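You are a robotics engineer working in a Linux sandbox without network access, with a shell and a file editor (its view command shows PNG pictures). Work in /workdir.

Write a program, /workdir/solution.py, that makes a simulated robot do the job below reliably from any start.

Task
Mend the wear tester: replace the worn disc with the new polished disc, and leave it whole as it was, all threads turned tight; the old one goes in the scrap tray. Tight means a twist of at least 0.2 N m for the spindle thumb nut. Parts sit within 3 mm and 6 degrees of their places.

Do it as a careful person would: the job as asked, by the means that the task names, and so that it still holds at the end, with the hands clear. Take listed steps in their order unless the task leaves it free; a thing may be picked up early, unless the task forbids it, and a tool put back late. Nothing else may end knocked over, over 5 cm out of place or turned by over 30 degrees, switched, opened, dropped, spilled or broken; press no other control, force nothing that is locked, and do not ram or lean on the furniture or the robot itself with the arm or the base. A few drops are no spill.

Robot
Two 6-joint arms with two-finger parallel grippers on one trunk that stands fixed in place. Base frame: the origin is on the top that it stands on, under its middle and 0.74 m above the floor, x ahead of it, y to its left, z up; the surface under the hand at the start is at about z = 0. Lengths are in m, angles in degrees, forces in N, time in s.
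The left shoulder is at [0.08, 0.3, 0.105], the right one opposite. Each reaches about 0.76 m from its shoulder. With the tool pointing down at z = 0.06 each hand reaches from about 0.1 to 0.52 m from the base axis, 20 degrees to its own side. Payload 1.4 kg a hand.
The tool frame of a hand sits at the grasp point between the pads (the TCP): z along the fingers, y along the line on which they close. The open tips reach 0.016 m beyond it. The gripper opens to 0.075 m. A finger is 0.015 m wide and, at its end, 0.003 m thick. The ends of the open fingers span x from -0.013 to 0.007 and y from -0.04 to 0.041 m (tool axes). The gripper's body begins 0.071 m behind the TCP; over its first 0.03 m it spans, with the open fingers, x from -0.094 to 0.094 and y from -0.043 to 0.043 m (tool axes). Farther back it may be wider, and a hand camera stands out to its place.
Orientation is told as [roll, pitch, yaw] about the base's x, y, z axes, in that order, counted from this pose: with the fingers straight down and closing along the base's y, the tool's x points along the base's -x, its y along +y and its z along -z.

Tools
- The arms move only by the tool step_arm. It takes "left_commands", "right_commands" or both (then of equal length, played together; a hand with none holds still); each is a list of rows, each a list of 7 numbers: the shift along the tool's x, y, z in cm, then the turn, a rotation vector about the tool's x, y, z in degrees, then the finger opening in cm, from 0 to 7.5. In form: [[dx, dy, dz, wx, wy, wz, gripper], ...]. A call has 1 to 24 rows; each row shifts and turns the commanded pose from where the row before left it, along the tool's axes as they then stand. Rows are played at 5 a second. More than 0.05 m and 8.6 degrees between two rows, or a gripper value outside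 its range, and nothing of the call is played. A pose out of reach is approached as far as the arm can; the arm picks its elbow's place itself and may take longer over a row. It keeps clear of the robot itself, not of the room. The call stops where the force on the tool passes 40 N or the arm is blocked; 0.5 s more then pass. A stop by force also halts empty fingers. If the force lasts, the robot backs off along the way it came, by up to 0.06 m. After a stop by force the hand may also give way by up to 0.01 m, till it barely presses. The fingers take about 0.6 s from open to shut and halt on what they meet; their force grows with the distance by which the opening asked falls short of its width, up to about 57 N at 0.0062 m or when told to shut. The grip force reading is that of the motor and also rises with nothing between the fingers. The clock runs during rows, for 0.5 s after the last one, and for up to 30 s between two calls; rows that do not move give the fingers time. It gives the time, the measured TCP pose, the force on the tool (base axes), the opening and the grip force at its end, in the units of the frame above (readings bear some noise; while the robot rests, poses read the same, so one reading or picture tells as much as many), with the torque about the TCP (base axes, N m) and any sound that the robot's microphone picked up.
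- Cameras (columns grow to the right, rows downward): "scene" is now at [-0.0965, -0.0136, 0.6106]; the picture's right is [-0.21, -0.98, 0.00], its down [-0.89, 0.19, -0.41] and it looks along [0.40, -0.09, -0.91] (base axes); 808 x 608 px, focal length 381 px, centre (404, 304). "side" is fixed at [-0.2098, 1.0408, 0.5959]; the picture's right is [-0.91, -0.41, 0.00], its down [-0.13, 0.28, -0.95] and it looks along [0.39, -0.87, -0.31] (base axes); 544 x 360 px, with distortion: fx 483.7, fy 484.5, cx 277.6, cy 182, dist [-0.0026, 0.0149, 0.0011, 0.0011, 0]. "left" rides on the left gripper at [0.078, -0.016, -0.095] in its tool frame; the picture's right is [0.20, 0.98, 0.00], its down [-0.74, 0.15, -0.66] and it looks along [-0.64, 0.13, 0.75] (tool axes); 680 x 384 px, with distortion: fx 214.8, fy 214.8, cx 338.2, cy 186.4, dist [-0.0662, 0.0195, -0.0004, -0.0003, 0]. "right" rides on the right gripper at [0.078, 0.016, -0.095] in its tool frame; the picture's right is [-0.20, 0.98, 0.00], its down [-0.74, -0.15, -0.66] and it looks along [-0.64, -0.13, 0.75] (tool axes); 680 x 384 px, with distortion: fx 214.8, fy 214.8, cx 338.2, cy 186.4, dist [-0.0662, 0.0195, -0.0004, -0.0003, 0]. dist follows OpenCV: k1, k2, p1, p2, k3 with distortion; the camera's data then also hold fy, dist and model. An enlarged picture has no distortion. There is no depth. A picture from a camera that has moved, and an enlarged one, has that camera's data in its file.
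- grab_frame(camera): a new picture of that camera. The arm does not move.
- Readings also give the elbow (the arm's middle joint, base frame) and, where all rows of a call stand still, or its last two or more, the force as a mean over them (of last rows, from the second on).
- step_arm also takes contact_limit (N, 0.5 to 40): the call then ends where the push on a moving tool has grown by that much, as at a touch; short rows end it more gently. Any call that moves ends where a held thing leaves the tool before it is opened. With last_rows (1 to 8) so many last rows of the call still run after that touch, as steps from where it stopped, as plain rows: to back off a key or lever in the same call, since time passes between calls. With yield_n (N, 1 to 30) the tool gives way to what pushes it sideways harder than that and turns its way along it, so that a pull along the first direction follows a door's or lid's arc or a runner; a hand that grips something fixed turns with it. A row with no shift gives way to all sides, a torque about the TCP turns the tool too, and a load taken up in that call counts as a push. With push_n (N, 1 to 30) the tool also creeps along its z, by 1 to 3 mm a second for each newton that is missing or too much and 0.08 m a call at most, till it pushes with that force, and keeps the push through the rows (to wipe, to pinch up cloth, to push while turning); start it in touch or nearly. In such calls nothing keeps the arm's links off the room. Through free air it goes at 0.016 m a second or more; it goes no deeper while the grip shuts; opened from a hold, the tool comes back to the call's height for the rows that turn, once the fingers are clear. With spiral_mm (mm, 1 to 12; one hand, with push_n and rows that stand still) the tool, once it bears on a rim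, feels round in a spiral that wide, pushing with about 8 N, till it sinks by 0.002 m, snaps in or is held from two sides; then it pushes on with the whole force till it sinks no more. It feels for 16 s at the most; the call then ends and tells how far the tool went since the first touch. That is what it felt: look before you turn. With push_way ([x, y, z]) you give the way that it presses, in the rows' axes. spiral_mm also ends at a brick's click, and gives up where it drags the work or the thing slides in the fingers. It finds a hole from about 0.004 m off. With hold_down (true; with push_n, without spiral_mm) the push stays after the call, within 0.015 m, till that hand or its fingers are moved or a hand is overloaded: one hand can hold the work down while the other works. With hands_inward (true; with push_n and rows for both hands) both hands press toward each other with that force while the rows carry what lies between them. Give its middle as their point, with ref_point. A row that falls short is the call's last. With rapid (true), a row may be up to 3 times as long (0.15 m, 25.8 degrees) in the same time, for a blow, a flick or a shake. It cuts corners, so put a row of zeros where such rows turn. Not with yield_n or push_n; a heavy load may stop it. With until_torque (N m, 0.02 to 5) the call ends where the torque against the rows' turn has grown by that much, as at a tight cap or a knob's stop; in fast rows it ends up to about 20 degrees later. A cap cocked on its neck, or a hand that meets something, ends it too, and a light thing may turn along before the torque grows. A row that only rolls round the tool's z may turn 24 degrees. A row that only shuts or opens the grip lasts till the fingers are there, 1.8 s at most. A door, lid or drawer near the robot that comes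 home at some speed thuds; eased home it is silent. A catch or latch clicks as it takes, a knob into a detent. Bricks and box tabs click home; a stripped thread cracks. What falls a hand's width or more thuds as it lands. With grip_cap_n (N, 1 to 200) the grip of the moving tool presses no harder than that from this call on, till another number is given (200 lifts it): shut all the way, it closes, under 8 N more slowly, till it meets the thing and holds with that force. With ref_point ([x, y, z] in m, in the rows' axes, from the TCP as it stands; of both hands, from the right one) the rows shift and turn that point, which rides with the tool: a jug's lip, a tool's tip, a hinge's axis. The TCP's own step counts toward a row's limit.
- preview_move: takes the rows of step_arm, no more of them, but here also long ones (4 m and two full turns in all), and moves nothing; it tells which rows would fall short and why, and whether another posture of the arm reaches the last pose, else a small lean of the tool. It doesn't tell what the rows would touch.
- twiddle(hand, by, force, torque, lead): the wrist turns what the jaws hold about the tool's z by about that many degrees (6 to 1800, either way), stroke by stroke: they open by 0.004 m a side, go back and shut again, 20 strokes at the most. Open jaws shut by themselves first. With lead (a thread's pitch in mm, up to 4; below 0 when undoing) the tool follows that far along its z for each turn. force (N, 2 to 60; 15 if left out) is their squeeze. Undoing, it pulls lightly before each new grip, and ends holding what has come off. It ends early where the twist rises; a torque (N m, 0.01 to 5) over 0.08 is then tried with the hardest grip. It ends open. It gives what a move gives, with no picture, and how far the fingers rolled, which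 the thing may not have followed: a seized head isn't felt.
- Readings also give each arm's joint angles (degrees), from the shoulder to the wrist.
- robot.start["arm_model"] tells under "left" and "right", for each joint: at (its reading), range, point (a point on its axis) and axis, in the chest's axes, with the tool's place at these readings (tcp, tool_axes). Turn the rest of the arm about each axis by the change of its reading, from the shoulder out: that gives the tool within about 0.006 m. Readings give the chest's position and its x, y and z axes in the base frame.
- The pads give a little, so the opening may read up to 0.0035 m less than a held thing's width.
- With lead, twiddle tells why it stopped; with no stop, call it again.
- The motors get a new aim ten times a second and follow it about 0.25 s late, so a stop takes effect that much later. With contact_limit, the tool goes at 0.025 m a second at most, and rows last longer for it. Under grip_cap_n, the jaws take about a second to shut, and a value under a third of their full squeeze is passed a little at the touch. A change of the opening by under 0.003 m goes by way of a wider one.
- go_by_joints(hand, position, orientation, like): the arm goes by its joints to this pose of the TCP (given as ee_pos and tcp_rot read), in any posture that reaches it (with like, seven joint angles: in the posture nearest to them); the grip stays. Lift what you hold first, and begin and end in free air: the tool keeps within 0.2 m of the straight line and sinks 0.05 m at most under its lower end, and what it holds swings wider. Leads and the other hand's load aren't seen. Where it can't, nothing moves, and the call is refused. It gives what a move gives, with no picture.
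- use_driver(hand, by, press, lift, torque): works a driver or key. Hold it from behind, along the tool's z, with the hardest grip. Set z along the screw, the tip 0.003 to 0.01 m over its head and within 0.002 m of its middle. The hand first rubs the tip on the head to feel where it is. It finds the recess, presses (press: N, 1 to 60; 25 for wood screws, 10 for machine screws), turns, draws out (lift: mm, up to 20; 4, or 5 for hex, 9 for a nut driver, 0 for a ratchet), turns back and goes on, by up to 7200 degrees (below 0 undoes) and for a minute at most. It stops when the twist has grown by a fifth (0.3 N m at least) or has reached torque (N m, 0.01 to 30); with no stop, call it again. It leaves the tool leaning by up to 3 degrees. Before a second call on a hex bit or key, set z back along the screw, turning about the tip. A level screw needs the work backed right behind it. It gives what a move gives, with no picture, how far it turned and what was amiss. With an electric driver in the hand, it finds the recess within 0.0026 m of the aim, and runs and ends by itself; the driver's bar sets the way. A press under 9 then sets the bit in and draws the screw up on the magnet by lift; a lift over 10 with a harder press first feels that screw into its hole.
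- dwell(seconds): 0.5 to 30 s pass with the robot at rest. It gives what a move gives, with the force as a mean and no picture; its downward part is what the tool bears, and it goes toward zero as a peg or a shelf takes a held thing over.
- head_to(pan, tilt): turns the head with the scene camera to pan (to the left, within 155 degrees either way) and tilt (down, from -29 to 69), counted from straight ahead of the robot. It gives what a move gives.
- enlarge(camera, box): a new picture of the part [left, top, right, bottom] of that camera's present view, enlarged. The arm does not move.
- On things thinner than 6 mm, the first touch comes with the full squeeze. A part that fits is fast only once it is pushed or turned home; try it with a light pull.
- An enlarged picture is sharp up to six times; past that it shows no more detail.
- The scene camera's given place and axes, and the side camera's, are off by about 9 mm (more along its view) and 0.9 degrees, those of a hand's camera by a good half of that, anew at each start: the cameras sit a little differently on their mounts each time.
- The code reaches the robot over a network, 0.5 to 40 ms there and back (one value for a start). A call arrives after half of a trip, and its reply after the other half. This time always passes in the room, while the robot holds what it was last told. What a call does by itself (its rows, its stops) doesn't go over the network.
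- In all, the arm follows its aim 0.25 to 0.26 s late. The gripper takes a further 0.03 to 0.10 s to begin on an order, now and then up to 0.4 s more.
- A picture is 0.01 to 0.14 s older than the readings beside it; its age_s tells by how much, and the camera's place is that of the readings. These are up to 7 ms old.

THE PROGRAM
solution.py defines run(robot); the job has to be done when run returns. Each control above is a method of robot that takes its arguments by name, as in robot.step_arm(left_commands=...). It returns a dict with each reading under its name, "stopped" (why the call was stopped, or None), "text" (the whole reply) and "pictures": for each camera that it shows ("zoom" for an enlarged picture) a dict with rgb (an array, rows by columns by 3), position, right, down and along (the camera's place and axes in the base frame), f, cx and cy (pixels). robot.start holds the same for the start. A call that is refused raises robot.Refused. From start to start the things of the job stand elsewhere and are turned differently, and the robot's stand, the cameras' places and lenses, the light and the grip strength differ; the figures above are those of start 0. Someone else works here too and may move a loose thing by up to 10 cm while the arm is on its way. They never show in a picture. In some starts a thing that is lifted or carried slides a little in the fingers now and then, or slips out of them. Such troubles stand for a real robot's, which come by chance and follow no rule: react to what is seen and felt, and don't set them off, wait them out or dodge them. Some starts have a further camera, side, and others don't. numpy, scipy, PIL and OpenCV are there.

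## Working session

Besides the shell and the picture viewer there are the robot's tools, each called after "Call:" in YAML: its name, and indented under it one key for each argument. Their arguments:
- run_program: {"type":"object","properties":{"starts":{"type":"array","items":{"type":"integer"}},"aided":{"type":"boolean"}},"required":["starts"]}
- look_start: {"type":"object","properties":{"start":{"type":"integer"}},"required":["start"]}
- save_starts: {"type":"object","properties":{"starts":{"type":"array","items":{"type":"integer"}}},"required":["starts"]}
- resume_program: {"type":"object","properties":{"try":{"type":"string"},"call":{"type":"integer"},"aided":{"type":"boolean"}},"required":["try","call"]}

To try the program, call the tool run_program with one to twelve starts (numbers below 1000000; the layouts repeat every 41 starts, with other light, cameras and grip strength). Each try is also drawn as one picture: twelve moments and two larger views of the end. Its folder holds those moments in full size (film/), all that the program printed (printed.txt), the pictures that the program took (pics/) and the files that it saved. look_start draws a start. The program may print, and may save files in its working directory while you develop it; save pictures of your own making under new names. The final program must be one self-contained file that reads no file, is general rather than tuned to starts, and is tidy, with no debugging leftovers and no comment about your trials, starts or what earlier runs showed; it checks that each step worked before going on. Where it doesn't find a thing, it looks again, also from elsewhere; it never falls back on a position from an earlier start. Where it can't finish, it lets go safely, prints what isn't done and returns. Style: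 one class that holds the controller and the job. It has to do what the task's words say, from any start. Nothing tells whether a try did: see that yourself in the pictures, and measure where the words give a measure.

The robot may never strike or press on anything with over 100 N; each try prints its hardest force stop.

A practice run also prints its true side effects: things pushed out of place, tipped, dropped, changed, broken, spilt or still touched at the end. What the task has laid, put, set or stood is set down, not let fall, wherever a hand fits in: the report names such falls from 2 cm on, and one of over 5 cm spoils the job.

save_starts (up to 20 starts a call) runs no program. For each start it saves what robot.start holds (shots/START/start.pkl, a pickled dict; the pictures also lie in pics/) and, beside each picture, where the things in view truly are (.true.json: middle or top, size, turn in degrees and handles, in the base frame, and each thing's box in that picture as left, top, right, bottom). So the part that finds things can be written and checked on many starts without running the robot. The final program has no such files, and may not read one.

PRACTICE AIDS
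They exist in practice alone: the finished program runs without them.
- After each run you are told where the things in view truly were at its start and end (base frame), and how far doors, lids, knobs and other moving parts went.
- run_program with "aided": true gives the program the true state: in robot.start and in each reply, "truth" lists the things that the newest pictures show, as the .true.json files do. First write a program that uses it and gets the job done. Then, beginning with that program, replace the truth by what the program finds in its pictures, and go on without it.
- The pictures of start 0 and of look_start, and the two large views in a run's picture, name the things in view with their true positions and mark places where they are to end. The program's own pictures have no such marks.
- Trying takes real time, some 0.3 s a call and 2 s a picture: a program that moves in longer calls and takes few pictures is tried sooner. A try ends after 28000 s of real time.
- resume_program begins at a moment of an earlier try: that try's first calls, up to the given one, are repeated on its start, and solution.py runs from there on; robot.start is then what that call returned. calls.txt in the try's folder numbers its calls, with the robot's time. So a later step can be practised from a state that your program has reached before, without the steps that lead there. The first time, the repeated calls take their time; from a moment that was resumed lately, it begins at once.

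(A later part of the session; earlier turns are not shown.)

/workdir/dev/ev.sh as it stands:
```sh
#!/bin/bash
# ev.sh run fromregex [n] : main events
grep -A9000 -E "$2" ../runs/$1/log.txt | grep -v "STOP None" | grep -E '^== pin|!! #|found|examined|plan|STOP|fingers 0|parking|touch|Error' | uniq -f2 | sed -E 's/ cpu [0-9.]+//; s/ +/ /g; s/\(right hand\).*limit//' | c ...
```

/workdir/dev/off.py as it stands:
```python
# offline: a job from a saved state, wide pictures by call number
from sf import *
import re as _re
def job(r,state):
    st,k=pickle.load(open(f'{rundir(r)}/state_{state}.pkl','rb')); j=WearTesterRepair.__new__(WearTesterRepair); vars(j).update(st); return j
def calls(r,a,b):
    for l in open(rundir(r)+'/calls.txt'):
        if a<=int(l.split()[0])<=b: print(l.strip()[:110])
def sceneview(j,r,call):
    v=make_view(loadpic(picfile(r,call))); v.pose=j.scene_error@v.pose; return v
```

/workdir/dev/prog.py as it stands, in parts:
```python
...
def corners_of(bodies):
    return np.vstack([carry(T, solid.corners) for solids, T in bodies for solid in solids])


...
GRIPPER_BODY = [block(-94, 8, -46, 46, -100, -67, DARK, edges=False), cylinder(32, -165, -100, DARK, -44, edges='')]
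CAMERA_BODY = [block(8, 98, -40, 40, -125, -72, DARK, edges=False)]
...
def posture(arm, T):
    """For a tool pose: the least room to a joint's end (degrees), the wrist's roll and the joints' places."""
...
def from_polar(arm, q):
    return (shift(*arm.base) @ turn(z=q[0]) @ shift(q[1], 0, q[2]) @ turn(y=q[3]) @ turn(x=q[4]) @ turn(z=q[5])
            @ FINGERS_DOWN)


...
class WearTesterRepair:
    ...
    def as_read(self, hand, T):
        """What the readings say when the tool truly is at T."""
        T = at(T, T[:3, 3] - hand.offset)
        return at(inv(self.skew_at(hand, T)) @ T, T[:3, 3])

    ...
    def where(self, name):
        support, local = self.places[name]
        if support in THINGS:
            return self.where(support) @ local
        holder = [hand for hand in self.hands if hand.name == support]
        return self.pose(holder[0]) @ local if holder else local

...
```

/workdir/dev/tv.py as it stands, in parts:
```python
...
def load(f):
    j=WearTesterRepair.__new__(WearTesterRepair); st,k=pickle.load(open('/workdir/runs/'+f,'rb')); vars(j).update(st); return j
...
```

Call:
run_program:
  starts: [4,6,7,8,12,17,21,26,29,31,32,37]
  aided: true

```text
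start 4: the program ran to its end; ended at 861 s after 479 calls; force stops 0; side effects: none; picture: runs/038_start4/film.png
truly, at the start (base frame, m): wear tester base middle [0.229, -0.047, 0.055], turned -118.0 degrees; polished disc middle [0.363, -0.274, 0.02], turned -53.0 degrees; clamp washer middle [0.239, -0.041, 0.07], turned -118.0 degrees; pin bridge middle [0.235, -0.048, 0.105], turned -118.0 degrees; wear pin middle [0.228, -0.061, 0.117], turned -118.0 degrees; pin weight middle [0.228, -0.061, 0.148], turned -118.0 degrees; spindle thumb nut middle [0.239, -0.041, 0.081], turned -118.0 degrees; worn disc middle [0.239, -0.041, 0.062], turned -118.0 degrees; scrap tray floor top [0.336, 0.18, 0.004], turned -64.0 degrees; disc stand middle [0.363, -0.274, 0.012], turned -53.0 degrees; leaflet middle [0.553, -0.353, 0.133], turned -91.0 degrees; scrap tray middle [0.336, 0.18, 0.014], turned -64.0 degrees
truly, at the end (base frame, m): wear tester base middle [0.229, -0.047, 0.055], turned -118.0 degrees; polished disc middle [0.239, -0.041, 0.062], turned 2.0 degrees; clamp washer middle [0.239, -0.041, 0.07], turned -116.0 degrees; pin bridge middle [0.234, -0.048, 0.105], turned -118.0 degrees; wear pin middle [0.227, -0.061, 0.117], turned -111.0 degrees; pin weight middle [0.228, -0.06, 0.148], turned -110.0 degrees; spindle thumb nut middle [0.239, -0.041, 0.081], turned 39.0 degrees; worn disc middle [0.338, 0.179, 0.008], turned -74.0 degrees; scrap tray floor top [0.336, 0.18, 0.004], turned -64.0 degrees; disc stand middle [0.362, -0.274, 0.012], turned -53.0 degrees; scrap tray middle [0.336, 0.18, 0.014], turned -64.0 degrees; yellow exposure panel middle [0.236, -0.793, 0.068], turned -90.0 degrees; purple exposure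 panel middle [0.308, -0.793, 0.068], turned -90.0 degrees; leaflet middle [0.553, -0.353, 0.133], turned -91.0 degrees; green exposure panel middle [0.236, -0.855, 0.068], turned -90.0 degrees; red exposure panel middle [0.308, -0.855, 0.068], turned -90.0 degrees
Setback: the nut slipped out of the fingers
Setback: the worn disc slipped out of the fingers
Setback: the nut is not where it was
Setback: the nut slipped out of the fingers
Setback: the bridge slipped out of the fingers
calls 479 t 860.6 cpu 207

start 6: the program ran to its end; ended at 861 s after 488 calls; force stops 0; side effects: none; picture: runs/038_start6/film.png
truly, at the start (base frame, m): wear tester base middle [0.354, -0.135, 0.055], turned -75.0 degrees; polished disc middle [0.177, -0.295, 0.02], turned -115.0 degrees; clamp washer middle [0.356, -0.124, 0.07], turned -75.0 degrees; pin bridge middle [0.358, -0.132, 0.105], turned -75.0 degrees; wear pin middle [0.362, -0.146, 0.117], turned -75.0 degrees; pin weight middle [0.362, -0.146, 0.148], turned -75.0 degrees; spindle thumb nut middle [0.356, -0.124, 0.081], turned -75.0 degrees; worn disc middle [0.356, -0.124, 0.062], turned -75.0 degrees; scrap tray floor top [0.257, 0.151, 0.004], turned -76.0 degrees; leaflet middle [0.561, -0.366, 0.133], turned -91.0 degrees; scrap tray middle [0.257, 0.151, 0.014], turned -76.0 degrees; disc stand middle [0.177, -0.295, 0.012], turned -115.0 degrees
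truly, at the end (base frame, m): wear tester base middle [0.354, -0.135, 0.055], turned -75.0 degrees; polished disc middle [0.356, -0.124, 0.062], turned 64.0 degrees; clamp washer middle [0.356, -0.124, 0.07], turned -82.0 degrees; pin bridge middle [0.358, -0.132, 0.105], turned -75.0 degrees; wear pin middle [0.362, -0.147, 0.117], turned -90.0 degrees; pin weight middle [0.362, -0.148, 0.148], turned -90.0 degrees; spindle thumb nut middle [0.356, -0.124, 0.081], turned 96.0 degrees; worn disc middle [0.258, 0.149, 0.008], turned -96.0 degrees; scrap tray floor top [0.256, 0.15, 0.004], turned -76.0 degrees; disc stand middle [0.177, -0.295, 0.012], turned -115.0 degrees; scrap tray middle [0.256, 0.15, 0.014], turned -76.0 degrees; leaflet middle [0.561, -0.366, 0.133], turned -91.0 degrees
Setback: the weight slipped out of the fingers
Setback: the weight is not where it was
Setback: the washer slipped out of the fingers
Setback: the washer slipped out of the fingers
Setback: the bridge slipped out of the fingers
calls 488 t 860.9 cpu 187

start 7: the program ran to its end; ended at 1563 s after 745 calls; force stops 0; side effects: none; picture: runs/038_start7/film.png
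truly, at the start (base frame, m): wear tester base middle [0.224, -0.007, 0.055], turned -149.0 degrees; polished disc middle [0.227, -0.289, 0.02], turned -113.0 degrees; clamp washer middle [0.235, -0.006, 0.07], turned -149.0 degrees; pin bridge middle [0.229, -0.01, 0.105], turned -149.0 degrees; wear pin middle [0.216, -0.018, 0.117], turned -149.0 degrees; pin weight middle [0.216, -0.018, 0.148], turned -149.0 degrees; spindle thumb nut middle [0.235, -0.006, 0.081], turned -149.0 degrees; worn disc middle [0.235, -0.006, 0.062], turned -149.0 degrees; scrap tray floor top [0.369, 0.221, 0.004], turned -103.0 degrees; scrap tray middle [0.369, 0.221, 0.014], turned -103.0 degrees; leaflet middle [0.54, -0.273, 0.133], turned -102.0 degrees; disc stand middle [0.227, -0.289, 0.012], turned -113.0 degrees
truly, at the end (base frame, m): wear tester base middle [0.224, -0.007, 0.055], turned -149.0 degrees; polished disc middle [0.227, -0.289, 0.02], turned -113.0 degrees; clamp washer middle [0.317, -0.066, 0.004], turned 93.0 degrees; pin bridge middle [0.084, -0.575, 0.012], turned 96.0 degrees; wear pin middle [0.083, -0.56, 0.051], turned 96.0 degrees; pin weight middle [0.305, -0.172, 0.012], turned 172.0 degrees; spindle thumb nut middle [0.121, 0.091, 0.008], turned -27.0 degrees; worn disc middle [0.198, 0.151, 0.004], turned 41.0 degrees; scrap tray floor top [0.369, 0.221, 0.004], turned -103.0 degrees; disc stand middle [0.227, -0.289, 0.012], turned -113.0 degrees; yellow exposure panel middle [0.236, -0.793, 0.068], turned -90.0 degrees; scrap tray middle [0.369, 0.221, 0.014], turned -103.0 degrees; purple exposure panel middle [0.308, -0.793, 0.068], turned -90.0 degrees; leaflet middle [0.54, -0.273, 0.133], turned -102.0 degrees; green exposure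 panel middle [0.236, -0.855, 0.068], turned -90.0 degrees
Setback: the washer slipped out of the fingers
Setback: the worn disc slipped out of the fingers
Setback: the worn disc is not where it was
Setback: the worn disc is not where it was
Setback: the worn disc cannot be taken in the right way
Setback: the right arm was stopped on its way
Setback: the right arm was stopped on its way
Setback: the right arm was stopped on its way
Setback: the right arm was stopped on its way
Not done (too many setbacks): worn disc to tray; new disc to tester; washer to tester; nut to tester; bridge to tester; weight to pin
calls 745 t 1562.8 cpu 720

start 8: the program ran to its end; ended at 734 s after 461 calls; force stops 0; side effects: none; picture: runs/038_start8/film.png
truly, at the start (base frame, m): wear tester base middle [0.326, -0.107, 0.055], turned -114.0 degrees; polished disc middle [0.271, -0.33, 0.02], turned -120.0 degrees; clamp washer middle [0.334, -0.1, 0.07], turned -114.0 degrees; pin bridge middle [0.331, -0.107, 0.105], turned -114.0 degrees; wear pin middle [0.325, -0.121, 0.117], turned -114.0 degrees; pin weight middle [0.325, -0.121, 0.148], turned -114.0 degrees; spindle thumb nut middle [0.334, -0.1, 0.081], turned -114.0 degrees; worn disc middle [0.334, -0.1, 0.062], turned -114.0 degrees; scrap tray floor top [0.291, 0.121, 0.004], turned -96.0 degrees; leaflet middle [0.56, -0.327, 0.133], turned -86.0 degrees; disc stand middle [0.271, -0.33, 0.012], turned -120.0 degrees; scrap tray middle [0.291, 0.121, 0.014], turned -96.0 degrees
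truly, at the end (base frame, m): wear tester base middle [0.326, -0.107, 0.055], turned -114.0 degrees; polished disc middle [0.335, -0.1, 0.062], turned -107.0 degrees; clamp washer middle [0.334, -0.1, 0.07], turned -118.0 degrees; pin bridge middle [0.332, -0.107, 0.105], turned -114.0 degrees; wear pin middle [0.326, -0.12, 0.117], turned -118.0 degrees; pin weight middle [0.328, -0.12, 0.148], turned -36.0 degrees; spindle thumb nut middle [0.334, -0.1, 0.081], turned 24.0 degrees; worn disc middle [0.293, 0.124, 0.008], turned -117.0 degrees; scrap tray floor top [0.291, 0.121, 0.004], turned -96.0 degrees; disc stand middle [0.263, -0.331, 0.012], turned -120.0 degrees; leaflet middle [0.56, -0.327, 0.133], turned -86.0 degrees; scrap tray middle [0.291, 0.121, 0.014], turned -96.0 degrees
Setback: the washer slipped out of the fingers
Setback: the new disc slipped out of the fingers
Setback: the nut slipped out of the fingers
Setback: the weight slipped out of the fingers
calls 461 t 734.1 cpu 113

start 12: the program ran to its end; ended at 1131 s after 595 calls; force stops 0; side effects: none; picture: runs/038_start12/film.png
truly, at the start (base frame, m): wear tester base middle [0.262, -0.04, 0.055], turned -97.0 degrees; polished disc middle [0.232, -0.324, 0.02], turned -116.0 degrees; clamp washer middle [0.268, -0.03, 0.07], turned -97.0 degrees; pin bridge middle [0.267, -0.038, 0.105], turned -97.0 degrees; wear pin middle [0.265, -0.053, 0.117], turned -97.0 degrees; pin weight middle [0.265, -0.053, 0.148], turned -97.0 degrees; spindle thumb nut middle [0.268, -0.03, 0.081], turned -97.0 degrees; worn disc middle [0.268, -0.03, 0.062], turned -97.0 degrees; scrap tray floor top [0.129, 0.166, 0.004], turned -88.0 degrees; disc stand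 middle [0.232, -0.324, 0.012], turned -116.0 degrees; leaflet middle [0.456, -0.402, 0.133], turned -89.0 degrees; scrap tray middle [0.129, 0.166, 0.014], turned -88.0 degrees
truly, at the end (base frame, m): wear tester base middle [0.262, -0.04, 0.055], turned -97.0 degrees; polished disc middle [0.268, -0.03, 0.062], turned 3.0 degrees; clamp washer middle [0.268, -0.031, 0.07], turned 21.0 degrees; pin bridge middle [0.267, -0.039, 0.105], turned -97.0 degrees; wear pin middle [0.266, -0.054, 0.117], turned -127.0 degrees; pin weight middle [0.267, -0.054, 0.148], turned -120.0 degrees; spindle thumb nut middle [0.268, -0.03, 0.081], turned -89.0 degrees; worn disc middle [0.133, 0.158, 0.008], turned -7.0 degrees; scrap tray floor top [0.129, 0.166, 0.004], turned -88.0 degrees; disc stand middle [0.231, -0.324, 0.012], turned -116.0 degrees; leaflet middle [0.456, -0.402, 0.133], turned -89.0 degrees; scrap tray middle [0.129, 0.166, 0.014], turned -88.0 degrees; yellow exposure panel middle [0.136, -0.843, 0.068], turned -90.0 degrees; purple exposure panel middle [0.208, -0.843, 0.068], turned -90.0 degrees
Setback: the washer slipped out of the fingers
Setback: the washer slipped out of the fingers
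Setback: the nut is not where it was
Setback: the bridge slipped out of the fingers
Setback: the weight slipped out of the fingers
calls 595 t 1130.6 cpu 348

start 17: the program ran to its end; ended at 1765 s after 867 calls; force stops 0; side effects: none; picture: runs/038_start17/film.png
truly, at the start (base frame, m): wear tester base middle [0.217, -0.116, 0.055], turned -108.0 degrees; polished disc middle [0.222, -0.308, 0.02], turned -81.0 degrees; clamp washer middle [0.225, -0.108, 0.07], turned -108.0 degrees; pin bridge middle [0.222, -0.116, 0.105], turned -108.0 degrees; wear pin middle [0.217, -0.13, 0.117], turned -108.0 degrees; pin weight middle [0.217, -0.13, 0.148], turned -108.0 degrees; spindle thumb nut middle [0.225, -0.108, 0.081], turned -108.0 degrees; worn disc middle [0.225, -0.108, 0.062], turned -108.0 degrees; scrap tray floor top [0.394, 0.11, 0.004], turned -86.0 degrees; leaflet middle [0.542, -0.432, 0.133], turned -80.0 degrees; disc stand middle [0.222, -0.308, 0.012], turned -81.0 degrees; scrap tray middle [0.394, 0.11, 0.014], turned -86.0 degrees
truly, at the end (base frame, m): wear tester base middle [0.217, -0.116, 0.055], turned -108.0 degrees; polished disc middle [0.225, -0.108, 0.062], turned -109.0 degrees; clamp washer middle [0.225, -0.109, 0.07], turned -141.0 degrees; pin bridge middle [0.222, -0.116, 0.105], turned -108.0 degrees; wear pin middle [0.218, -0.13, 0.117], turned -107.0 degrees; pin weight middle [0.219, -0.13, 0.148], turned -166.0 degrees; spindle thumb nut middle [0.225, -0.108, 0.081], turned 69.0 degrees; worn disc middle [0.395, 0.108, 0.008], turned -84.0 degrees; scrap tray floor top [0.394, 0.11, 0.004], turned -86.0 degrees; disc stand middle [0.209, -0.313, 0.012], turned -78.0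 degrees; leaflet middle [0.542, -0.432, 0.133], turned -80.0 degrees; scrap tray middle [0.394, 0.11, 0.014], turned -86.0 degrees
Setback: the new disc slipped out of the fingers
Setback: the washer slipped out of the fingers
Setback: the washer cannot be taken in the right way
Setback: the washer cannot be taken in the right way
Setback: the washer is not where it was
Setback: the weight slipped out of the fingers
calls 867 t 1764.8 cpu 672

start 21: the program ran to its end; ended at 586 s after 304 calls; force stops 0; side effects: wear old was dropped, not set down; picture: runs/038_start21/film.png
truly, at the start (base frame, m): wear tester base middle [0.302, -0.131, 0.055], turned -104.0 degrees; polished disc middle [0.358, -0.39, 0.02], turned -64.0 degrees; clamp washer middle [0.309, -0.123, 0.07], turned -104.0 degrees; pin bridge middle [0.307, -0.131, 0.105], turned -104.0 degrees; wear pin middle [0.304, -0.145, 0.117], turned -104.0 degrees; pin weight middle [0.304, -0.145, 0.148], turned -104.0 degrees; spindle thumb nut middle [0.309, -0.123, 0.081], turned -104.0 degrees; worn disc middle [0.309, -0.123, 0.062], turned -104.0 degrees; scrap tray floor top [0.349, 0.124, 0.004], turned -117.0 degrees; disc stand middle [0.358, -0.39, 0.012], turned -64.0 degrees; leaflet middle [0.568, -0.275, 0.133], turned -88.0 degrees; scrap tray middle [0.349, 0.124, 0.014], turned -117.0 degrees
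truly, at the end (base frame, m): wear tester base middle [0.302, -0.131, 0.055], turned -104.0 degrees; polished disc middle [0.358, -0.39, 0.02], turned -64.0 degrees; clamp washer middle [0.004, -0.557, 0.004], turned 135.0 degrees; pin bridge middle [0.138, -0.564, 0.012], turned 134.0 degrees; wear pin middle [0.129, -0.552, 0.051], turned 135.0 degrees; pin weight middle [0.158, -0.044, 0.012], turned -40.0 degrees; spindle thumb nut middle [0.223, 0.039, 0.008], turned -7.0 degrees; worn disc middle [0.291, -0.079, 0.055], turned -110.0 degrees; scrap tray floor top [0.349, 0.124, 0.004], turned -117.0 degrees; disc stand middle [0.358, -0.39, 0.012], turned -64.0 degrees; leaflet middle [0.568, -0.275, 0.133], turned -88.0 degrees; scrap tray middle [0.349, 0.124, 0.014], turned -117.0 degrees
Setback: the weight slipped out of the fingers
Setback: the worn disc slipped out of the fingers
Not done (the worn disc is nowhere to be seen): worn disc to tray; new disc to tester; washer to tester; nut to tester; bridge to tester; weight to pin
calls 304 t 585.6 cpu 190

start 26: the program ran to its end; ended at 753 s after 460 calls; force stops 0; side effects: none; picture: runs/038_start26/film.png
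truly, at the start (base frame, m): wear tester base middle [0.309, -0.056, 0.055], turned -113.0 degrees; polished disc middle [0.274, -0.263, 0.02], turned -90.0 degrees; clamp washer middle [0.317, -0.049, 0.07], turned -113.0 degrees; pin bridge middle [0.314, -0.056, 0.105], turned -113.0 degrees; wear pin middle [0.308, -0.07, 0.117], turned -113.0 degrees; pin weight middle [0.308, -0.07, 0.148], turned -113.0 degrees; spindle thumb nut middle [0.317, -0.048, 0.081], turned -113.0 degrees; worn disc middle [0.317, -0.049, 0.062], turned -113.0 degrees; scrap tray floor top [0.285, 0.232, 0.004], turned -67.0 degrees; scrap tray middle [0.285, 0.232, 0.014], turned -67.0 degrees; disc stand middle [0.274, -0.263, 0.012], turned -90.0 degrees; leaflet middle [0.554, -0.152, 0.133], turned -86.0 degrees
truly, at the end (base frame, m): wear tester base middle [0.309, -0.056, 0.055], turned -113.0 degrees; polished disc middle [0.317, -0.048, 0.062], turned -56.0 degrees; clamp washer middle [0.317, -0.048, 0.07], turned -115.0 degrees; pin bridge middle [0.314, -0.056, 0.105], turned -113.0 degrees; wear pin middle [0.307, -0.071, 0.117], turned -114.0 degrees; pin weight middle [0.307, -0.071, 0.148], turned -122.0 degrees; spindle thumb nut middle [0.317, -0.048, 0.081], turned 98.0 degrees; worn disc middle [0.284, 0.232, 0.008], turned -77.0 degrees; scrap tray floor top [0.285, 0.232, 0.004], turned -67.0 degrees; disc stand middle [0.272, -0.263, 0.012], turned -90.0 degrees; scrap tray middle [0.285, 0.232, 0.014], turned -67.0 degrees; yellow exposure panel middle [0.236, -0.793, 0.068], turned -90.0 degrees; purple exposure panel middle [0.308, -0.793, 0.068], turned -90.0 degrees; green exposure panel middle [0.236, -0.855, 0.068], turned -90.0 degrees;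 red exposure panel middle [0.308, -0.855, 0.068], turned -90.0 degrees
Setback: the weight slipped out of the fingers
Setback: the nut slipped out of the fingers
Setback: the worn disc slipped out of the fingers
Setback: the new disc slipped out of the fingers
Setback: the weight slipped out of the fingers
calls 460 t 752.9 cpu 115

start 29: the program ran to its end; ended at 953 s after 559 calls; force stops 0; side effects: none; picture: runs/038_start29/film.png
truly, at the start (base frame, m): wear tester base middle [0.343, -0.175, 0.055], turned 0.0 degrees; polished disc middle [0.551, -0.296, 0.02], turned -82.0 degrees; clamp washer middle [0.333, -0.17, 0.07], turned 0.0 degrees; pin bridge middle [0.341, -0.17, 0.105], turned 0.0 degrees; wear pin middle [0.356, -0.17, 0.117], turned 0.0 degrees; pin weight middle [0.356, -0.17, 0.148], turned 0.0 degrees; spindle thumb nut middle [0.333, -0.17, 0.081], turned 0.0 degrees; worn disc middle [0.333, -0.17, 0.062], turned 0.0 degrees; scrap tray floor top [0.239, 0.105, 0.004], turned -12.0 degrees; disc stand middle [0.551, -0.296, 0.012], turned -82.0 degrees; scrap tray middle [0.239, 0.105, 0.014], turned -12.0 degrees; leaflet middle [0.77, -0.198, 0.133], turned -54.0 degrees
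truly, at the end (base frame, m): wear tester base middle [0.343, -0.175, 0.055], turned 0.0 degrees; polished disc middle [0.334, -0.17, 0.062], turned -39.0 degrees; clamp washer middle [0.334, -0.17, 0.07], turned 0.0 degrees; pin bridge middle [0.341, -0.17, 0.105], turned 0.0 degrees; wear pin middle [0.357, -0.17, 0.117], turned -1.0 degrees; pin weight middle [0.358, -0.169, 0.148], turned 11.0 degrees; spindle thumb nut middle [0.333, -0.17, 0.081], turned -35.0 degrees; worn disc middle [0.239, 0.105, 0.008], turned -100.0 degrees; scrap tray floor top [0.239, 0.104, 0.004], turned -12.0 degrees; scrap tray middle [0.239, 0.104, 0.014], turned -12.0 degrees
Setback: the washer slipped out of the fingers
Setback: the worn disc slipped out of the fingers
Setback: the new disc slipped out of the fingers
Setback: the weight slipped out of the fingers
calls 559 t 952.8 cpu 278

start 31: the program ran to its end; ended at 499 s after 255 calls; force stops 2, the hardest at 42 N; side effects: none; picture: runs/038_start31/film.png
truly, at the start (base frame, m): wear tester base middle [0.279, -0.047, 0.055], turned -73.0 degrees; polished disc middle [0.215, -0.255, 0.02], turned -58.0 degrees; clamp washer middle [0.28, -0.036, 0.07], turned -73.0 degrees; pin bridge middle [0.283, -0.043, 0.105], turned -73.0 degrees; wear pin middle [0.287, -0.058, 0.117], turned -73.0 degrees; pin weight middle [0.287, -0.058, 0.148], turned -73.0 degrees; spindle thumb nut middle [0.28, -0.036, 0.081], turned -73.0 degrees; worn disc middle [0.28, -0.036, 0.062], turned -73.0 degrees; scrap tray floor top [0.26, 0.178, 0.004], turned -127.0 degrees; leaflet middle [0.486, -0.311, 0.133], turned -91.0 degrees; scrap tray middle [0.26, 0.178, 0.014], turned -127.0 degrees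; disc stand middle [0.215, -0.255, 0.012], turned -58.0 degrees
truly, at the end (base frame, m): wear tester base middle [0.271, -0.048, 0.055], turned -68.0 degrees; polished disc middle [0.215, -0.255, 0.02], turned -58.0 degrees; clamp washer middle [0.272, -0.037, 0.07], turned -68.0 degrees; pin bridge middle [0.15, -0.092, 0.012], turned -84.0 degrees; wear pin middle [0.151, -0.106, 0.051], turned -83.0 degrees; pin weight middle [0.107, 0.186, 0.012], turned -68.0 degrees; spindle thumb nut middle [0.069, 0.101, 0.008], turned -148.0 degrees; worn disc middle [0.272, -0.037, 0.062], turned -68.0 degrees; scrap tray floor top [0.252, 0.179, 0.004], turned -128.0 degrees; disc stand middle [0.215, -0.255, 0.012], turned -58.0 degrees; leaflet middle [0.486, -0.311, 0.133], turned -91.0 degrees; scrap tray middle [0.252, 0.179, 0.014], turned -128.0 degrees; purple exposure panel middle [0.308, -0.793, 0.068], turned -90.0 degrees
Setback: the weight slipped out of the fingers
Setback: the nut slipped out of the fingers
Setback: the left arm was stopped on its way
Setback: the left arm was stopped on its way
Setback: the left arm was stopped on its way
Setback: the left arm was stopped on its way
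Setback: the left arm was stopped on its way
Setback: the left arm was stopped on its way
Setback: the left arm was stopped on its way
Not done (too many setbacks): nut to table; washer to table; worn disc to tray; new disc to tester; washer to tester; nut to tester; bridge to tester; weight to pin
calls 255 t 498.9 cpu 128

start 32: the program ran to its end; ended at 964 s after 588 calls; force stops 1, the hardest at 40 N; side effects: none; picture: runs/038_start32/film.png
truly, at the start (base frame, m): wear tester base middle [0.331, -0.099, 0.055], turned -80.0 degrees; polished disc middle [0.427, -0.286, 0.02], turned -59.0 degrees; clamp washer middle [0.334, -0.089, 0.07], turned -80.0 degrees; pin bridge middle [0.335, -0.097, 0.105], turned -80.0 degrees; wear pin middle [0.338, -0.111, 0.117], turned -80.0 degrees; pin weight middle [0.338, -0.111, 0.148], turned -80.0 degrees; spindle thumb nut middle [0.334, -0.089, 0.081], turned -80.0 degrees; worn disc middle [0.334, -0.089, 0.062], turned -80.0 degrees; scrap tray floor top [0.172, 0.064, 0.004], turned -7.0 degrees; disc stand middle [0.427, -0.286, 0.012], turned -59.0 degrees; leaflet middle [0.686, -0.115, 0.133], turned -42.0 degrees; scrap tray middle [0.172, 0.064, 0.014], turned -7.0 degrees
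truly, at the end (base frame, m): wear tester base middle [0.331, -0.1, 0.055], turned -80.0 degrees; polished disc middle [0.334, -0.089, 0.062], turned -16.0 degrees; clamp washer middle [0.334, -0.089, 0.07], turned -113.0 degrees; pin bridge middle [0.336, -0.097, 0.105], turned -80.0 degrees; wear pin middle [0.339, -0.112, 0.117], turned -85.0 degrees; pin weight middle [0.34, -0.112, 0.148], turned -67.0 degrees; spindle thumb nut middle [0.334, -0.089, 0.081], turned 144.0 degrees; worn disc middle [0.174, 0.062, 0.008], turned -84.0 degrees; scrap tray floor top [0.172, 0.064, 0.004], turned -7.0 degrees; disc stand middle [0.447, -0.287, 0.012], turned -59.0 degrees; scrap tray middle [0.172, 0.064, 0.014], turned -7.0 degrees
Setback: the weight slipped out of the fingers
Setback: the nut slipped out of the fingers
Setback: the left arm was stopped on its way
Setback: the new disc slipped out of the fingers
Setback: the washer slipped out of the fingers
calls 588 t 964.0 cpu 272

start 37: the program ran to its end; ended at 865 s after 457 calls; force stops 0; side effects: none; picture: runs/038_start37/film.png
truly, at the start (base frame, m): wear tester base middle [0.221, -0.038, 0.055], turned -34.0 degrees; polished disc middle [0.289, -0.252, 0.02], turned -59.0 degrees; clamp washer middle [0.215, -0.028, 0.07], turned -34.0 degrees; pin bridge middle [0.222, -0.032, 0.105], turned -34.0 degrees; wear pin middle [0.234, -0.041, 0.117], turned -34.0 degrees; pin weight middle [0.234, -0.041, 0.148], turned -34.0 degrees; spindle thumb nut middle [0.215, -0.028, 0.081], turned -34.0 degrees; worn disc middle [0.215, -0.028, 0.062], turned -34.0 degrees; scrap tray floor top [0.226, 0.2, 0.004], turned -122.0 degrees; leaflet middle [0.546, -0.254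, 0.133], turned -80.0 degrees; disc stand middle [0.289, -0.252, 0.012], turned -59.0 degrees; scrap tray middle [0.226, 0.2, 0.014], turned -122.0 degrees
truly, at the end (base frame, m): wear tester base middle [0.221, -0.038, 0.055], turned -34.0 degrees; polished disc middle [0.216, -0.028, 0.062], turned -64.0 degrees; clamp washer middle [0.215, -0.028, 0.07], turned -47.0 degrees; pin bridge middle [0.222, -0.032, 0.105], turned -34.0 degrees; wear pin middle [0.235, -0.04, 0.117], turned -30.0 degrees; pin weight middle [0.235, -0.039, 0.148], turned -113.0 degrees; spindle thumb nut middle [0.215, -0.028, 0.081], turned 173.0 degrees; worn disc middle [0.227, 0.203, 0.008], turned -82.0 degrees; scrap tray floor top [0.226, 0.2, 0.004], turned -122.0 degrees; disc stand middle [0.287, -0.253, 0.012], turned -59.0 degrees; scrap tray middle [0.226, 0.2, 0.014], turned -122.0 degrees; purple exposure panel middle [0.308, -0.793, 0.068], turned -90.0 degrees; leaflet middle [0.546, -0.254, 0.133], turned -80.0 degrees; green exposure panel middle [0.236, -0.855, 0.068], turned -90.0 degrees; red exposure panel middle [0.308, -0.855, 0.068], turned -90.0 degrees
Setback: the weight slipped out of the fingers
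Setback: the worn disc slipped out of the fingers
Setback: the washer slipped out of the fingers
Setback: the bridge slipped out of the fingers
calls 457 t 864.6 cpu 151
```

```bash
cd /workdir/dev; W=200 ./ev.sh 038_start7 "TEST DROP .'worn" 60
```

```text
!! #292 the worn disc slipped out of the fingers
 #332 examined None
 #345 examined mid [ 0.233 -0.042 0.075] tilt 28 yaw -175 sh 0.55 sc 9.3 | truth [0.212, 0.043, 0.048] tilt 0 yaw -155.0
 #351 examined mid [ 0.311 -0.182 0.004] tilt 0 yaw 1 sh 0.99 sc 9.9 | truth [0.212, 0.043, 0.048] tilt 0 yaw -155.0
 #351 found worn disc table mid [ 0.311 -0.182 0.004] tilt 0 yaw 1 | truth [0.212, 0.043, 0.048] tilt 0 yaw -155.0
 plan merit -8.2 right [ 26 273 18 -35 -15 -20] w 58 down 0->0
 #359 fingers 0 gap 0.0 force 41.4 F[0.0, 0.6, 1.0]
!! #359 the worn disc is not where it was
 #378 examined None
 #423 examined mid [0.213 0.018 0.048] tilt 0 yaw 0 sh 0.70 sc 9.3 | truth [0.212, 0.043, 0.048] tilt 0 yaw -155.0
 #423 found worn disc table mid [0.213 0.018 0.048] tilt 0 yaw 0 | truth [0.212, 0.043, 0.048] tilt 0 yaw -155.0
 plan merit 10.4 right [ 64 352 62 -9 -1 -4] w 58 down 0->0
 #433 fingers 0 gap 0.0 force 42.8 F[-0.5, 0.2, 6.8]
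!! #433 the worn disc is not where it was
 #452 examined mid [0.171 0.043 0.004] tilt 0 yaw -0 sh 0.93 sc 14.7 | truth [0.168, 0.073, 0.004] tilt 0 yaw 157.0
 #452 found worn disc table mid [0.171 0.043 0.004] tilt 0 yaw -0 | truth [0.168, 0.073, 0.004] tilt 0 yaw 157.0
 plan merit 0.1 right [ 72 361 17 0 0 48] w 58 down 0->0
 #458 fingers 0 gap 56.8 force 56.6 F[0.1, -0.8, -0.4]
 parking [ 72 429 17 -1 0 -97] 0->0
 #466 touch high 1.4 off[1.0 -0.3 1.8|0.1 -0.1 0.1]
 plan merit 0.4 right [ 72 428 18 -9 -1 -6] w 58 down 0->0
 #477 fingers 0 gap 56.5 force 57.2 F[-2.4, -2.9, -0.1]
 parking [ 72 451 16 -10 0 -2] 0->0
 #484 touch high 0.2 off[-0.2 0.7 0.4|0.1 0.1 0.3]
 plan merit 0.3 right [ 72 451 19 -19 0 -1] w 58 down 0->0
 #495 fingers 0 gap 56.4 force 57.2 F[-0.4, -0.3, 0.2]
 parking [ 72 454 20 -16 -10 -30] 0->0
 #503 touch high 0.7 off[-0.3 -0.5 1.0|-0.1 -0.2 0.2]
 plan merit 0.3 right [ 72 450 19 -19 -1 -2] w 58 down 0->0
 #512 fingers 0 gap 56.2 force 57.2 F[-1.9, -2.3, 0.8]
 parking [ 72 451 18 -16 -10 -31] 0->0
 #520 touch high 0.8 off[0.4 0.4 1.1|0.2 0.2 -0.4]
 plan merit 0.3 right [ 72 452 19 -19 -1 -2] w 58 down 0->0
 #530 fingers 0 gap 56.5 force 56.6 F[-0.7, -0.8, 0.1]
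 parking [ 72 452 18 -16 -9 -31] 0->0
 #538 touch high 0.7 off[0.5 -0.3 0.5|0.1 0.2 -0.3]
 plan merit 0.3 right [ 72 451 19 -19 -1 -2] w 58 down 0->0
 #549 fingers 0 gap 55.8 force 56.8 F[-0.9, -4.1, -0.1]
 parking [ 72 453 20 -19 -10 -30] 0->0
 #557 touch high 1.2 off[-1.8 -1.5 2.3|0.2 -0.4 0.2]
 plan merit 0.3 right [ 72 448 19 -19 0 -1] w 58 down 0->0
 #568 fingers 0 gap 56.0 force 56.4 F[0.6, 1.5, 2.9]
 parking [ 72 450 17 -16 -10 -31] 0->0
 #576 touch high 0.6 off[-0.2 0.3 0.8|-0.1 -0.1 -0.1]
 plan merit 0.3 right [ 72 451 19 -19 -1 -2] w 58 down 0->0
 #587 fingers 0 gap 55.3 force 56.6 F[-0.7, -1.4, 1.6]
 parking [ 72 451 20 -16 -9 -31] 0->0
 #595 touch high 2.0 off[-0.3 -0.5 2.8|-0.1 -0.0 -0.2]
!! #598 the worn disc cannot be taken in the right way
 plan merit 0.3 right [ 72 450 19 -19 -1 -2] w 58 down 0->0
 #608 fingers 0 gap 55.3 force 57.0 F[0.8, 2.3, 1.7]
 parking [ 72 451 18 -16 -10 -31] 0->0
 #616 touch high 0.3 off[-1.0 0.7 0.6|0.0 -0.0 0.0]
 plan merit 0.3 right [ 72 451 19 -19 -1 -2] w 58 down 0->0
 #625 fingers 0 gap 55.5 force 56.9 F[-0.2, 1.4, 1.6]
 parking [ 72 450 18 -16 -10 -31] 0->0
 #633 touch high 0.4 off[-1.3 -0.6 0.6|-0.1 -0.1 -0.1]
 plan merit 0.3 right [ 72 450 19 -19 -1 -2] w 58 down 0->0
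 #643 fingers 0 gap 55.4 force 56.7 F[0.0, -1.7, 0.3]
 parking [ 72 451 17 -17 -10 -31] 0->0
```

```bash
cd /workdir/dev; W=220 ./ev.sh 038_start31 "TEST DROP .'nut" 40; echo; W=220 ./ev.sh 038_start32 "TEST DROP .'nut" 16
```

```text
!! #150 the nut slipped out of the fingers
 #162 examined mid [ 0.257 -0.013 0.057] tilt 90 yaw -145 sh 0.75 sc 7.5 | truth [0.252, 0.003, 0.058] tilt 90 yaw 37.0
 #162 found nut table mid [ 0.257 -0.013 0.057] tilt 90 yaw -145 | truth [0.252, 0.003, 0.058] tilt 90 yaw 37.0
 plan merit 1.9 right [ 56 348 64 0 0 -111] w 27 down 90->90
 #170 fingers 0 gap 25.7 force 50.2 F[-0.3, 0.1, 1.3]
 parking [ 80 371 20 1 0 0] 90->90
 #180 touch high 1.9 off[-0.4 -0.9 2.5|0.2 -0.0 -0.1]
 #187 examined mid [0.139 0.06 0.013] tilt 90 yaw -7 sh 0.77 sc 4.0 | truth [0.135, 0.073, 0.013] tilt 90 yaw 172.0
 plan merit 4.3 left [-71 250 21 -21 -24 -18] w 27 down 20->0
 #195 fingers 0 gap 25.9 force 50.0 F[-0.1, 1.3, 4.2]
 parking [-88 215 19 2 -42 88] 20->0
 #205 touch high 25.0 off[-0.2 1.4 25.8|-0.5 -0.6 -0.1]
 #209 examined mid [0.072 0.087 0.005] tilt 180 yaw -0 sh 0.96 sc 8.9 | truth [0.069, 0.101, 0.008] tilt 180 yaw -148.0
 plan merit 1.5 left [-86 214 17 3 -38 84] w 27 down 100->90
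 #214 step_arm {} STOP stopped in row 8 (left hand): the arm was blocked (forearm on something outside); the commanded pose is now the measured one {'the left forearm leant on something, up to 42 N': '', 'hardest press o
!! #214 the left arm was stopped on its way
 plan merit 1.5 left [-86 212 17 3 -38 85] w 27 down 100->90
 #221 step_arm {} STOP stopped in row 7 (left hand): the force on the tool passed its limit at 42 N (the readings are from after the stop); the commanded pose is now the measured one {'the left forearm leant on something
!! #221 the left arm was stopped on its way
 #222 step_arm {} STOP stopped in row 1 (left hand): the arm was blocked (hand on something outside); the commanded pose is now the measured one {'the left forearm leant on something, up to 12 N': '', 'hardest press of b
 plan merit 1.5 left [-87 211 17 3 -38 86] w 27 down 100->90
 #228 step_arm {} STOP stopped in row 5 (left hand): the arm was blocked (forearm on something outside); the commanded pose is now the measured one {'the left forearm leant on something, up to 42 N': '', 'hardest press o
!! #228 the left arm was stopped on its way
 #229 step_arm {} STOP stopped in row 1 (left hand): the arm was blocked (forearm on something outside); the commanded pose is now the measured one {'the left forearm leant on something, up to 36 N': '', 'hardest press o
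 plan merit 1.5 left [-87 212 17 3 -38 86] w 27 down 100->90
 #235 step_arm {} STOP stopped in row 7 (left hand): the force on the tool passed its limit at 40 N (the readings are from after the stop); the commanded pose is now the measured one {'the left forearm leant on something
!! #235 the left arm was stopped on its way
 #236 step_arm {} STOP stopped in row 1 (left hand): the arm was blocked (hand on something outside); the commanded pose is now the measured one {'the left forearm leant on something, up to 16 N': '', 'hardest press of b
 plan merit 1.5 left [-87 212 17 3 -38 85] w 27 down 100->90
 #242 step_arm {} STOP stopped in row 4 (left hand): the arm was blocked (forearm on something outside); the commanded pose is now the measured one {'the left forearm leant on something, up to 35 N': '', 'hardest press o
!! #242 the left arm was stopped on its way
 #243 step_arm {} STOP stopped in row 1 (left hand): the arm was blocked (hand on something outside); the commanded pose is now the measured one {'the left forearm leant on something, up to 13 N': '', 'hardest press of b
 plan merit 1.5 left [-87 212 17 3 -38 86] w 27 down 100->90
 #245 step_arm {} STOP stopped in row 5 (left hand): the arm was blocked; the commanded pose is now the measured one {'the left forearm leant on something, up to 12 N': '', 'hardest press of base, trunk or arm so far': '
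!! #245 the left arm was stopped on its way
 plan merit 1.5 left [-87 212 17 3 -38 86] w 27 down 100->90
 #252 step_arm {} STOP stopped in row 7 (left hand): the arm was blocked (forearm on something outside); the commanded pose is now the measured one {'the left forearm leant on something, up to 30 N': '', 'hardest press o
!! #252 the left arm was stopped on its way

!! #166 the nut slipped out of the fingers
 #178 examined mid [ 0.281 -0.087 0.054] tilt 0 yaw 3 sh 0.78 sc 3.3 | truth [0.287, -0.107, 0.052] tilt 0 yaw 59.0
 #178 found nut table mid [ 0.281 -0.087 0.054] tilt 0 yaw 3 | truth [0.287, -0.107, 0.052] tilt 0 yaw 59.0
 plan merit 10.6 right [ 44 307 61 0 0 -11] w 27 down 0->0
 #187 fingers 0 gap 25.6 force 55.7 F[2.1, 0.7, 1.5]
 parking [ 50 220 16 1 1 -30] 0->0
 #195 touch high -4.4 off[1.6 -1.0 -4.1|-0.0 0.1 -0.1]
 plan merit 10.4 right [ 41 355 83 -5 0 0] w 28 down 0->0
 #204 fingers 0 gap 26.5 force 56.0 F[0.4, 1.1, -0.4]
 parking [-25 220 17 -3 2 30] 0->0
 #211 touch high 1.4 off[0.2 -0.8 1.6|-0.2 0.1 -0.2]
 plan merit 8.8 left [-54 453 74 -10 -1 -5] w 58 down 0->0
 #227 fingers 0 gap 57.2 force 55.6 F[2.5, -2.9, 2.0]
 #228 step_arm {} STOP stopped in row 8 (left hand): the force on the tool passed its limit at 40 N (the readings are from after the stop); the commanded pose is now the measured one {'left hand out of reach, approached 
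!! #228 the left arm was stopped on its way
 #239 touch high 0.6 off[-0.2 -2.7 1.1|-0.8 -0.1 -0.5]
```

```bash
cd /workdir/dev; grep -E "#(20[0-9]|21[0-4]) " ../runs/038_start31/log.txt | cut -c1-420 | head -30; ls ../runs/038_start31/ | tr '\n' ' '; sed -n 200,216p ../runs/038_start31/calls.txt | cut -c1-160
```

```text
  #200 travel left [-88 215  87   2 -42  88] cpu 0.8 gaps [27.  9.] from [33. 40.] to [27. 62.] n 25
  #201 descend z 59.3 calls 1 miss[0.2 0.2 0.7|-0.1 0.1 0.1] trim[-0.4 0.5 -1.4|0.3 0.2 -0.1] F[0.0, 2.1, 1.5]
  #202 step_arm {} STOP None {'the left forearm leant on something, up to 9 N': ''} F[-1.4, 0.9, 3.8] M[0.1, 0.1, 0.04] gap 0.0259
  #203 step_arm {} STOP None {'the left forearm leant on something, up to 23 N': ''} F[-2.9, 3.0, 7.8] M[0.23, 0.17, -0.01] gap 0.0259
  #204 step_arm {} STOP None {'the left forearm leant on something, up to 19 N': ''} F[-4.1, 3.5, 9.2] M[0.27, 0.22, 0.01] gap 0.0259
  #205 step_arm {} STOP None {'the left forearm leant on something, up to 17 N': ''} F[-3.2, 3.4, 2.1] M[-0.01, -0.01, 0.03] gap 0.0259
  #205 touch high 25.0 off[-0.2 1.4 25.8|-0.5 -0.6 -0.1]
  #206 step_arm {} STOP None {'the left forearm leant on something, up to 4 N': ''} F[-0.4, -0.3, -0.5] M[0.01, -0.03, 0.02] gap 0.047
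  #206 fingers 47 gap 47.0 force 0.1 F[-0.4, -0.3, -0.5]
  #207 step_arm {} STOP None {'the left forearm leant on something, up to 5 N': ''} F[-1.2, 0.0, -1.5] M[0.0, 0.01, 0.0] gap 0.047
  #207 examine nut table mid [0.06  0.086 0.01 ] tilt 0 yaw 165 | truth [0.069, 0.101, 0.008] tilt 180 yaw -148.0
  #208 travel left [-90 174 100   0   0  50] cpu 0.1 gaps [29. -6.] from [16. 48.] to [32. -6.] n 12
  #209 fit235 identify ['nut'] d[12.4 0.4 -1.2|-1.3 0.0 -0.0] share 0.96 n 177 merit 0.30 ev 25 tilt 179 z 3
  #209 fit223 identify ['nut'] d[12.6 0.2 -1.6|-0.5 0.4 0.0] share 0.89 n 127 merit 0.28 ev 18 tilt 1 z -2
  #209 fit224 identify ['nut'] d[12.4 0.4 -1.3|-0.4 0.5 -0.0] share 0.89 n 127 merit 0.28 ev 17 tilt 1 z -1
  #209 examined mid [0.072 0.087 0.005] tilt 180 yaw -0 sh 0.96 sc 8.9 |  truth [0.069, 0.101, 0.008] tilt 180 yaw -148.0
  #210 travel left [-79 217  50   9 -37  76] cpu 0.6 gaps [ 8. -6.] from [27. -6.] to [ 8. 56.] n 15
  #211 fit246 look_at ['nut', 'TABLE'] d[-1.5 -0.0 7.0|2.8 -0.9 0.0] share 0.97 n 146 merit 0.31 ev 23
  #212 step_arm {} STOP None {'the left forearm leant on something, up to 16 N': ''} F[8.6, 5.4, 3.7] M[-0.08, -0.08, -0.02] gap 0.0467
  #212 descend z 34.3 calls 1 miss[-17.5 5.5 -1.4|2.6 2.0 -3.7] trim[-1.2 1.4 -3.7|0.8 0.5 0.0] F[8.6, 5.4, 3.7]
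  #213 fit247 look_at ['nut', 'TABLE'] d[-1.3 0.8 -2.7|1.5 1.2 -0.0] share 0.94 n 142 merit 0.30 ev 20
  #214 step_arm {} STOP stopped in row 8 (left hand): the arm was blocked (forearm on something outside); the commanded pose is now the measured one {'the left forearm leant on something, up to 42 N': '', 'hardest press of base, trunk or arm so far': '42 N', 'stops so far': 1} F[1.3, 0.6, 1.1] M[-0.02, -0.04, -0.04] gap 0.0467
!! #214 the left arm was stopped on its way
calls.txt film film.png fits.pkl log.txt pics printed.txt solution.py state_15.pkl state_152.pkl state_216.pkl state_223.pkl state_230.pkl state_237.pkl state_244.pkl state_247.pkl state_29.pkl state_41.pkl state_63.pkl 200 398.9 s step_arm
201 400.6 s step_arm
202 402.4 s step_arm
203 403.7 s step_arm
204 404.7 s step_arm
205 405.6 s step_arm
206 407.4 s step_arm
207 409.4 s step_arm
208 413.0 s step_arm
209 413.0 s enlarge
210 423.0 s step_arm
211 423.1 s enlarge
212 424.8 s step_arm
213 424.8 s enlarge
214 427.0 s step_arm
215 428.4 s step_arm
216 430.5 s step_arm
```

View /workdir/runs/038_start31/film.png

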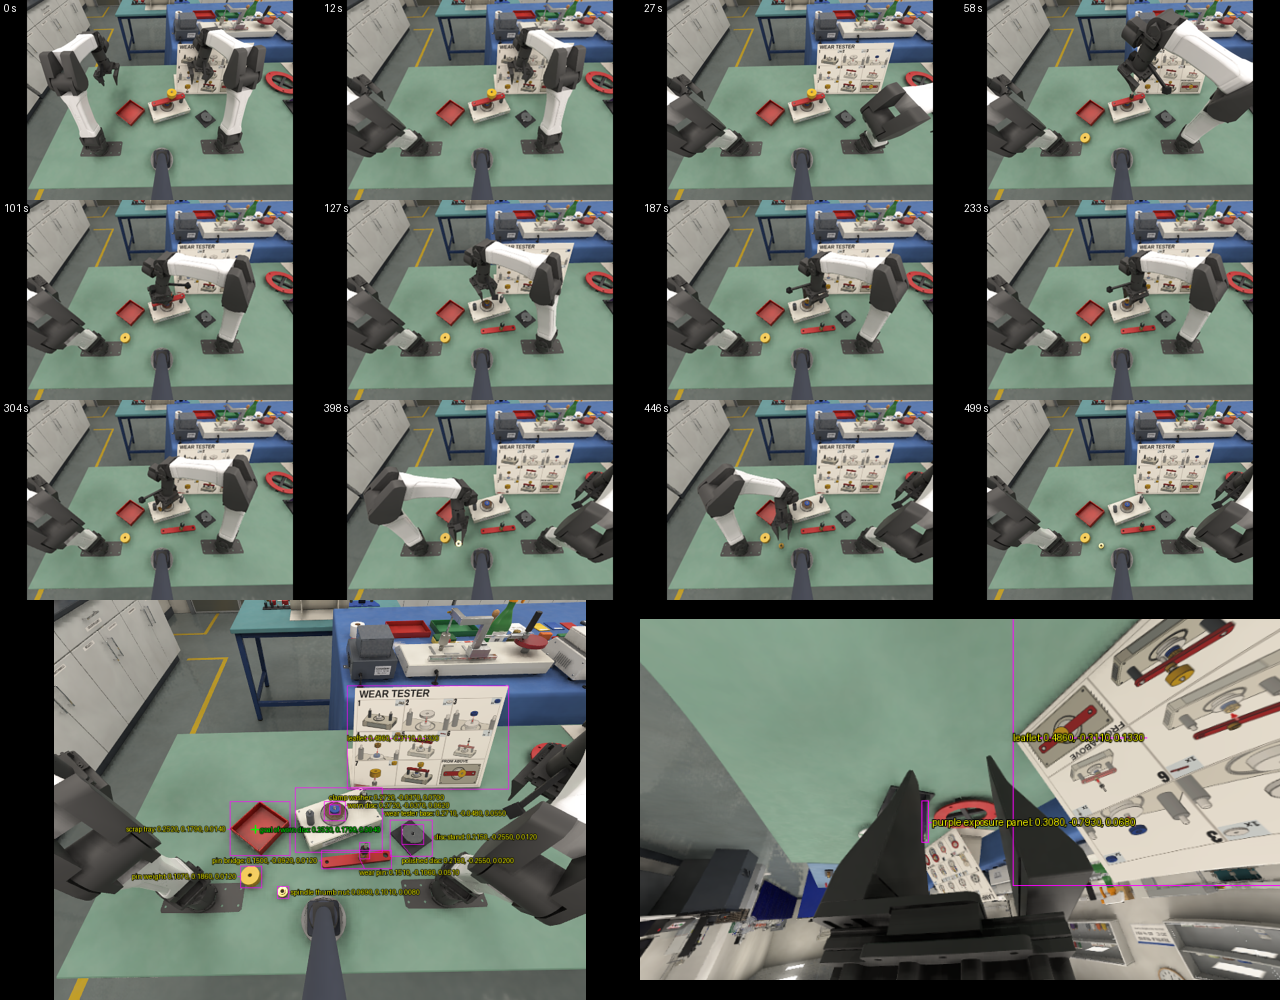

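```bash
cd /workdir/dev; ls ../runs/038_start31/film; cat > t52.py <<'E'
from off import *
r='038_start31'
j=job(r,216); h=j.left
np.set_printoptions(precision=3,suppress=True)
print('base',h.arm.base,'wrist',h.arm.wrist,'drop',h.arm.drop,h.arm.upper,h.arm.fore,h.arm.shoulder,'offset',h.offset)
T=from_polar(h.arm,[-86,.214,.017+.02,3,-38,84])
print(T[:3,3]); print(posture(h.arm,j.as_read(h,T)).joints)
for n in j.places: print(n,j.places[n][0],j.where(n)[:3,3])
print(corners_of([(GRIPPER_BODY,T)]).min(0),corners_of([(GRIPPER_BODY,T)]).max(0))
print(corners_of([(CAMERA_BODY,T)]).min(0),corners_of([(CAMERA_BODY,T)]).max(0))
import pickle
s=pickle.load(open('/workdir/shots/31/start.pkl','rb'))
m=s['arm_model']['left']
for k in range(7): print(k,m['at'][k],m['range'][k],np.array(m['point'][k]),np.array(m['axis'][k]))
print(m['tcp'])
E
python3 t52.py; rm -f m.png; python3 -c "
import cv2,glob
f=sorted(glob.glob('/workdir/runs/038_start31/film/*'))
a=[cv2.imread(x) for x in f[9:11]]
cv2.imwrite('/workdir/dev/m.png',cv2.resize(cv2.hconcat([x[150:520,60:520] for x in a]),None,fx=1.4,fy=1.4))"
```

```text
00_0s.png
01_12s.png
02_27s.png
03_58s.png
04_101s.png
05_127s.png
06_187s.png
07_233s.png
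08_304s.png
09_398s.png
10_446s.png
11_499s.png
base [0.06 0.3  0.  ] wrist [-0.044 -0.    -0.166] drop 0.07405608 0.26397943101688814 0.25229036842495595 (np.float64(0.020000999975001255), np.float64(0.1051)) offset [ 0.005 -0.012 -0.004]
[0.075 0.087 0.037]
[[0.071 0.283 0.105]
 [0.107 0.231 0.361]
 [0.223 0.061 0.215]
 [0.204 0.088 0.148]]
tester table [ 0.287 -0.051  0.   ]
stand table [ 0.219 -0.269  0.   ]
tray table [0.268 0.163 0.   ]
bridge table [ 0.153 -0.101  0.   ]
pin bridge [ 0.154 -0.116  0.   ]
weight table [0.117 0.17  0.   ]
nut table [0.07  0.088 0.015]
washer tester [ 0.287 -0.051  0.066]
worn disc tester [ 0.287 -0.051  0.058]
new disc stand [ 0.219 -0.269  0.016]
[0.109 0.039 0.031] [0.237 0.133 0.159]
[0.042 0.047 0.098] [0.146 0.128 0.196]
0 0.43 [-148.0, 173.0] [ 0.06   0.3   -0.041] [ 0.  0. -1.]
1 25.18 [-88.0, 118.0] [0.08 0.3  0.  ] [0.007 1.    0.   ]
2 0.0 [0.0, 0.0] [0.08 0.3  0.  ] [0. 0. 0.]
3 75.43 [2.0, 175.0] [0.192 0.299 0.239] [0.007 1.    0.   ]
4 80.19 [-88.0, 88.0] [0.444 0.297 0.253] [0.007 1.    0.   ]
5 89.77 [2.0, 178.0] [0.483 0.297 0.178] [ 1.    -0.007 -0.014]
6 0.36 [-118.0, 118.0] [0.443 0.297 0.143] [0.014 0.004 1.   ]
[0.3968, 0.2965, 0.0131]
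```

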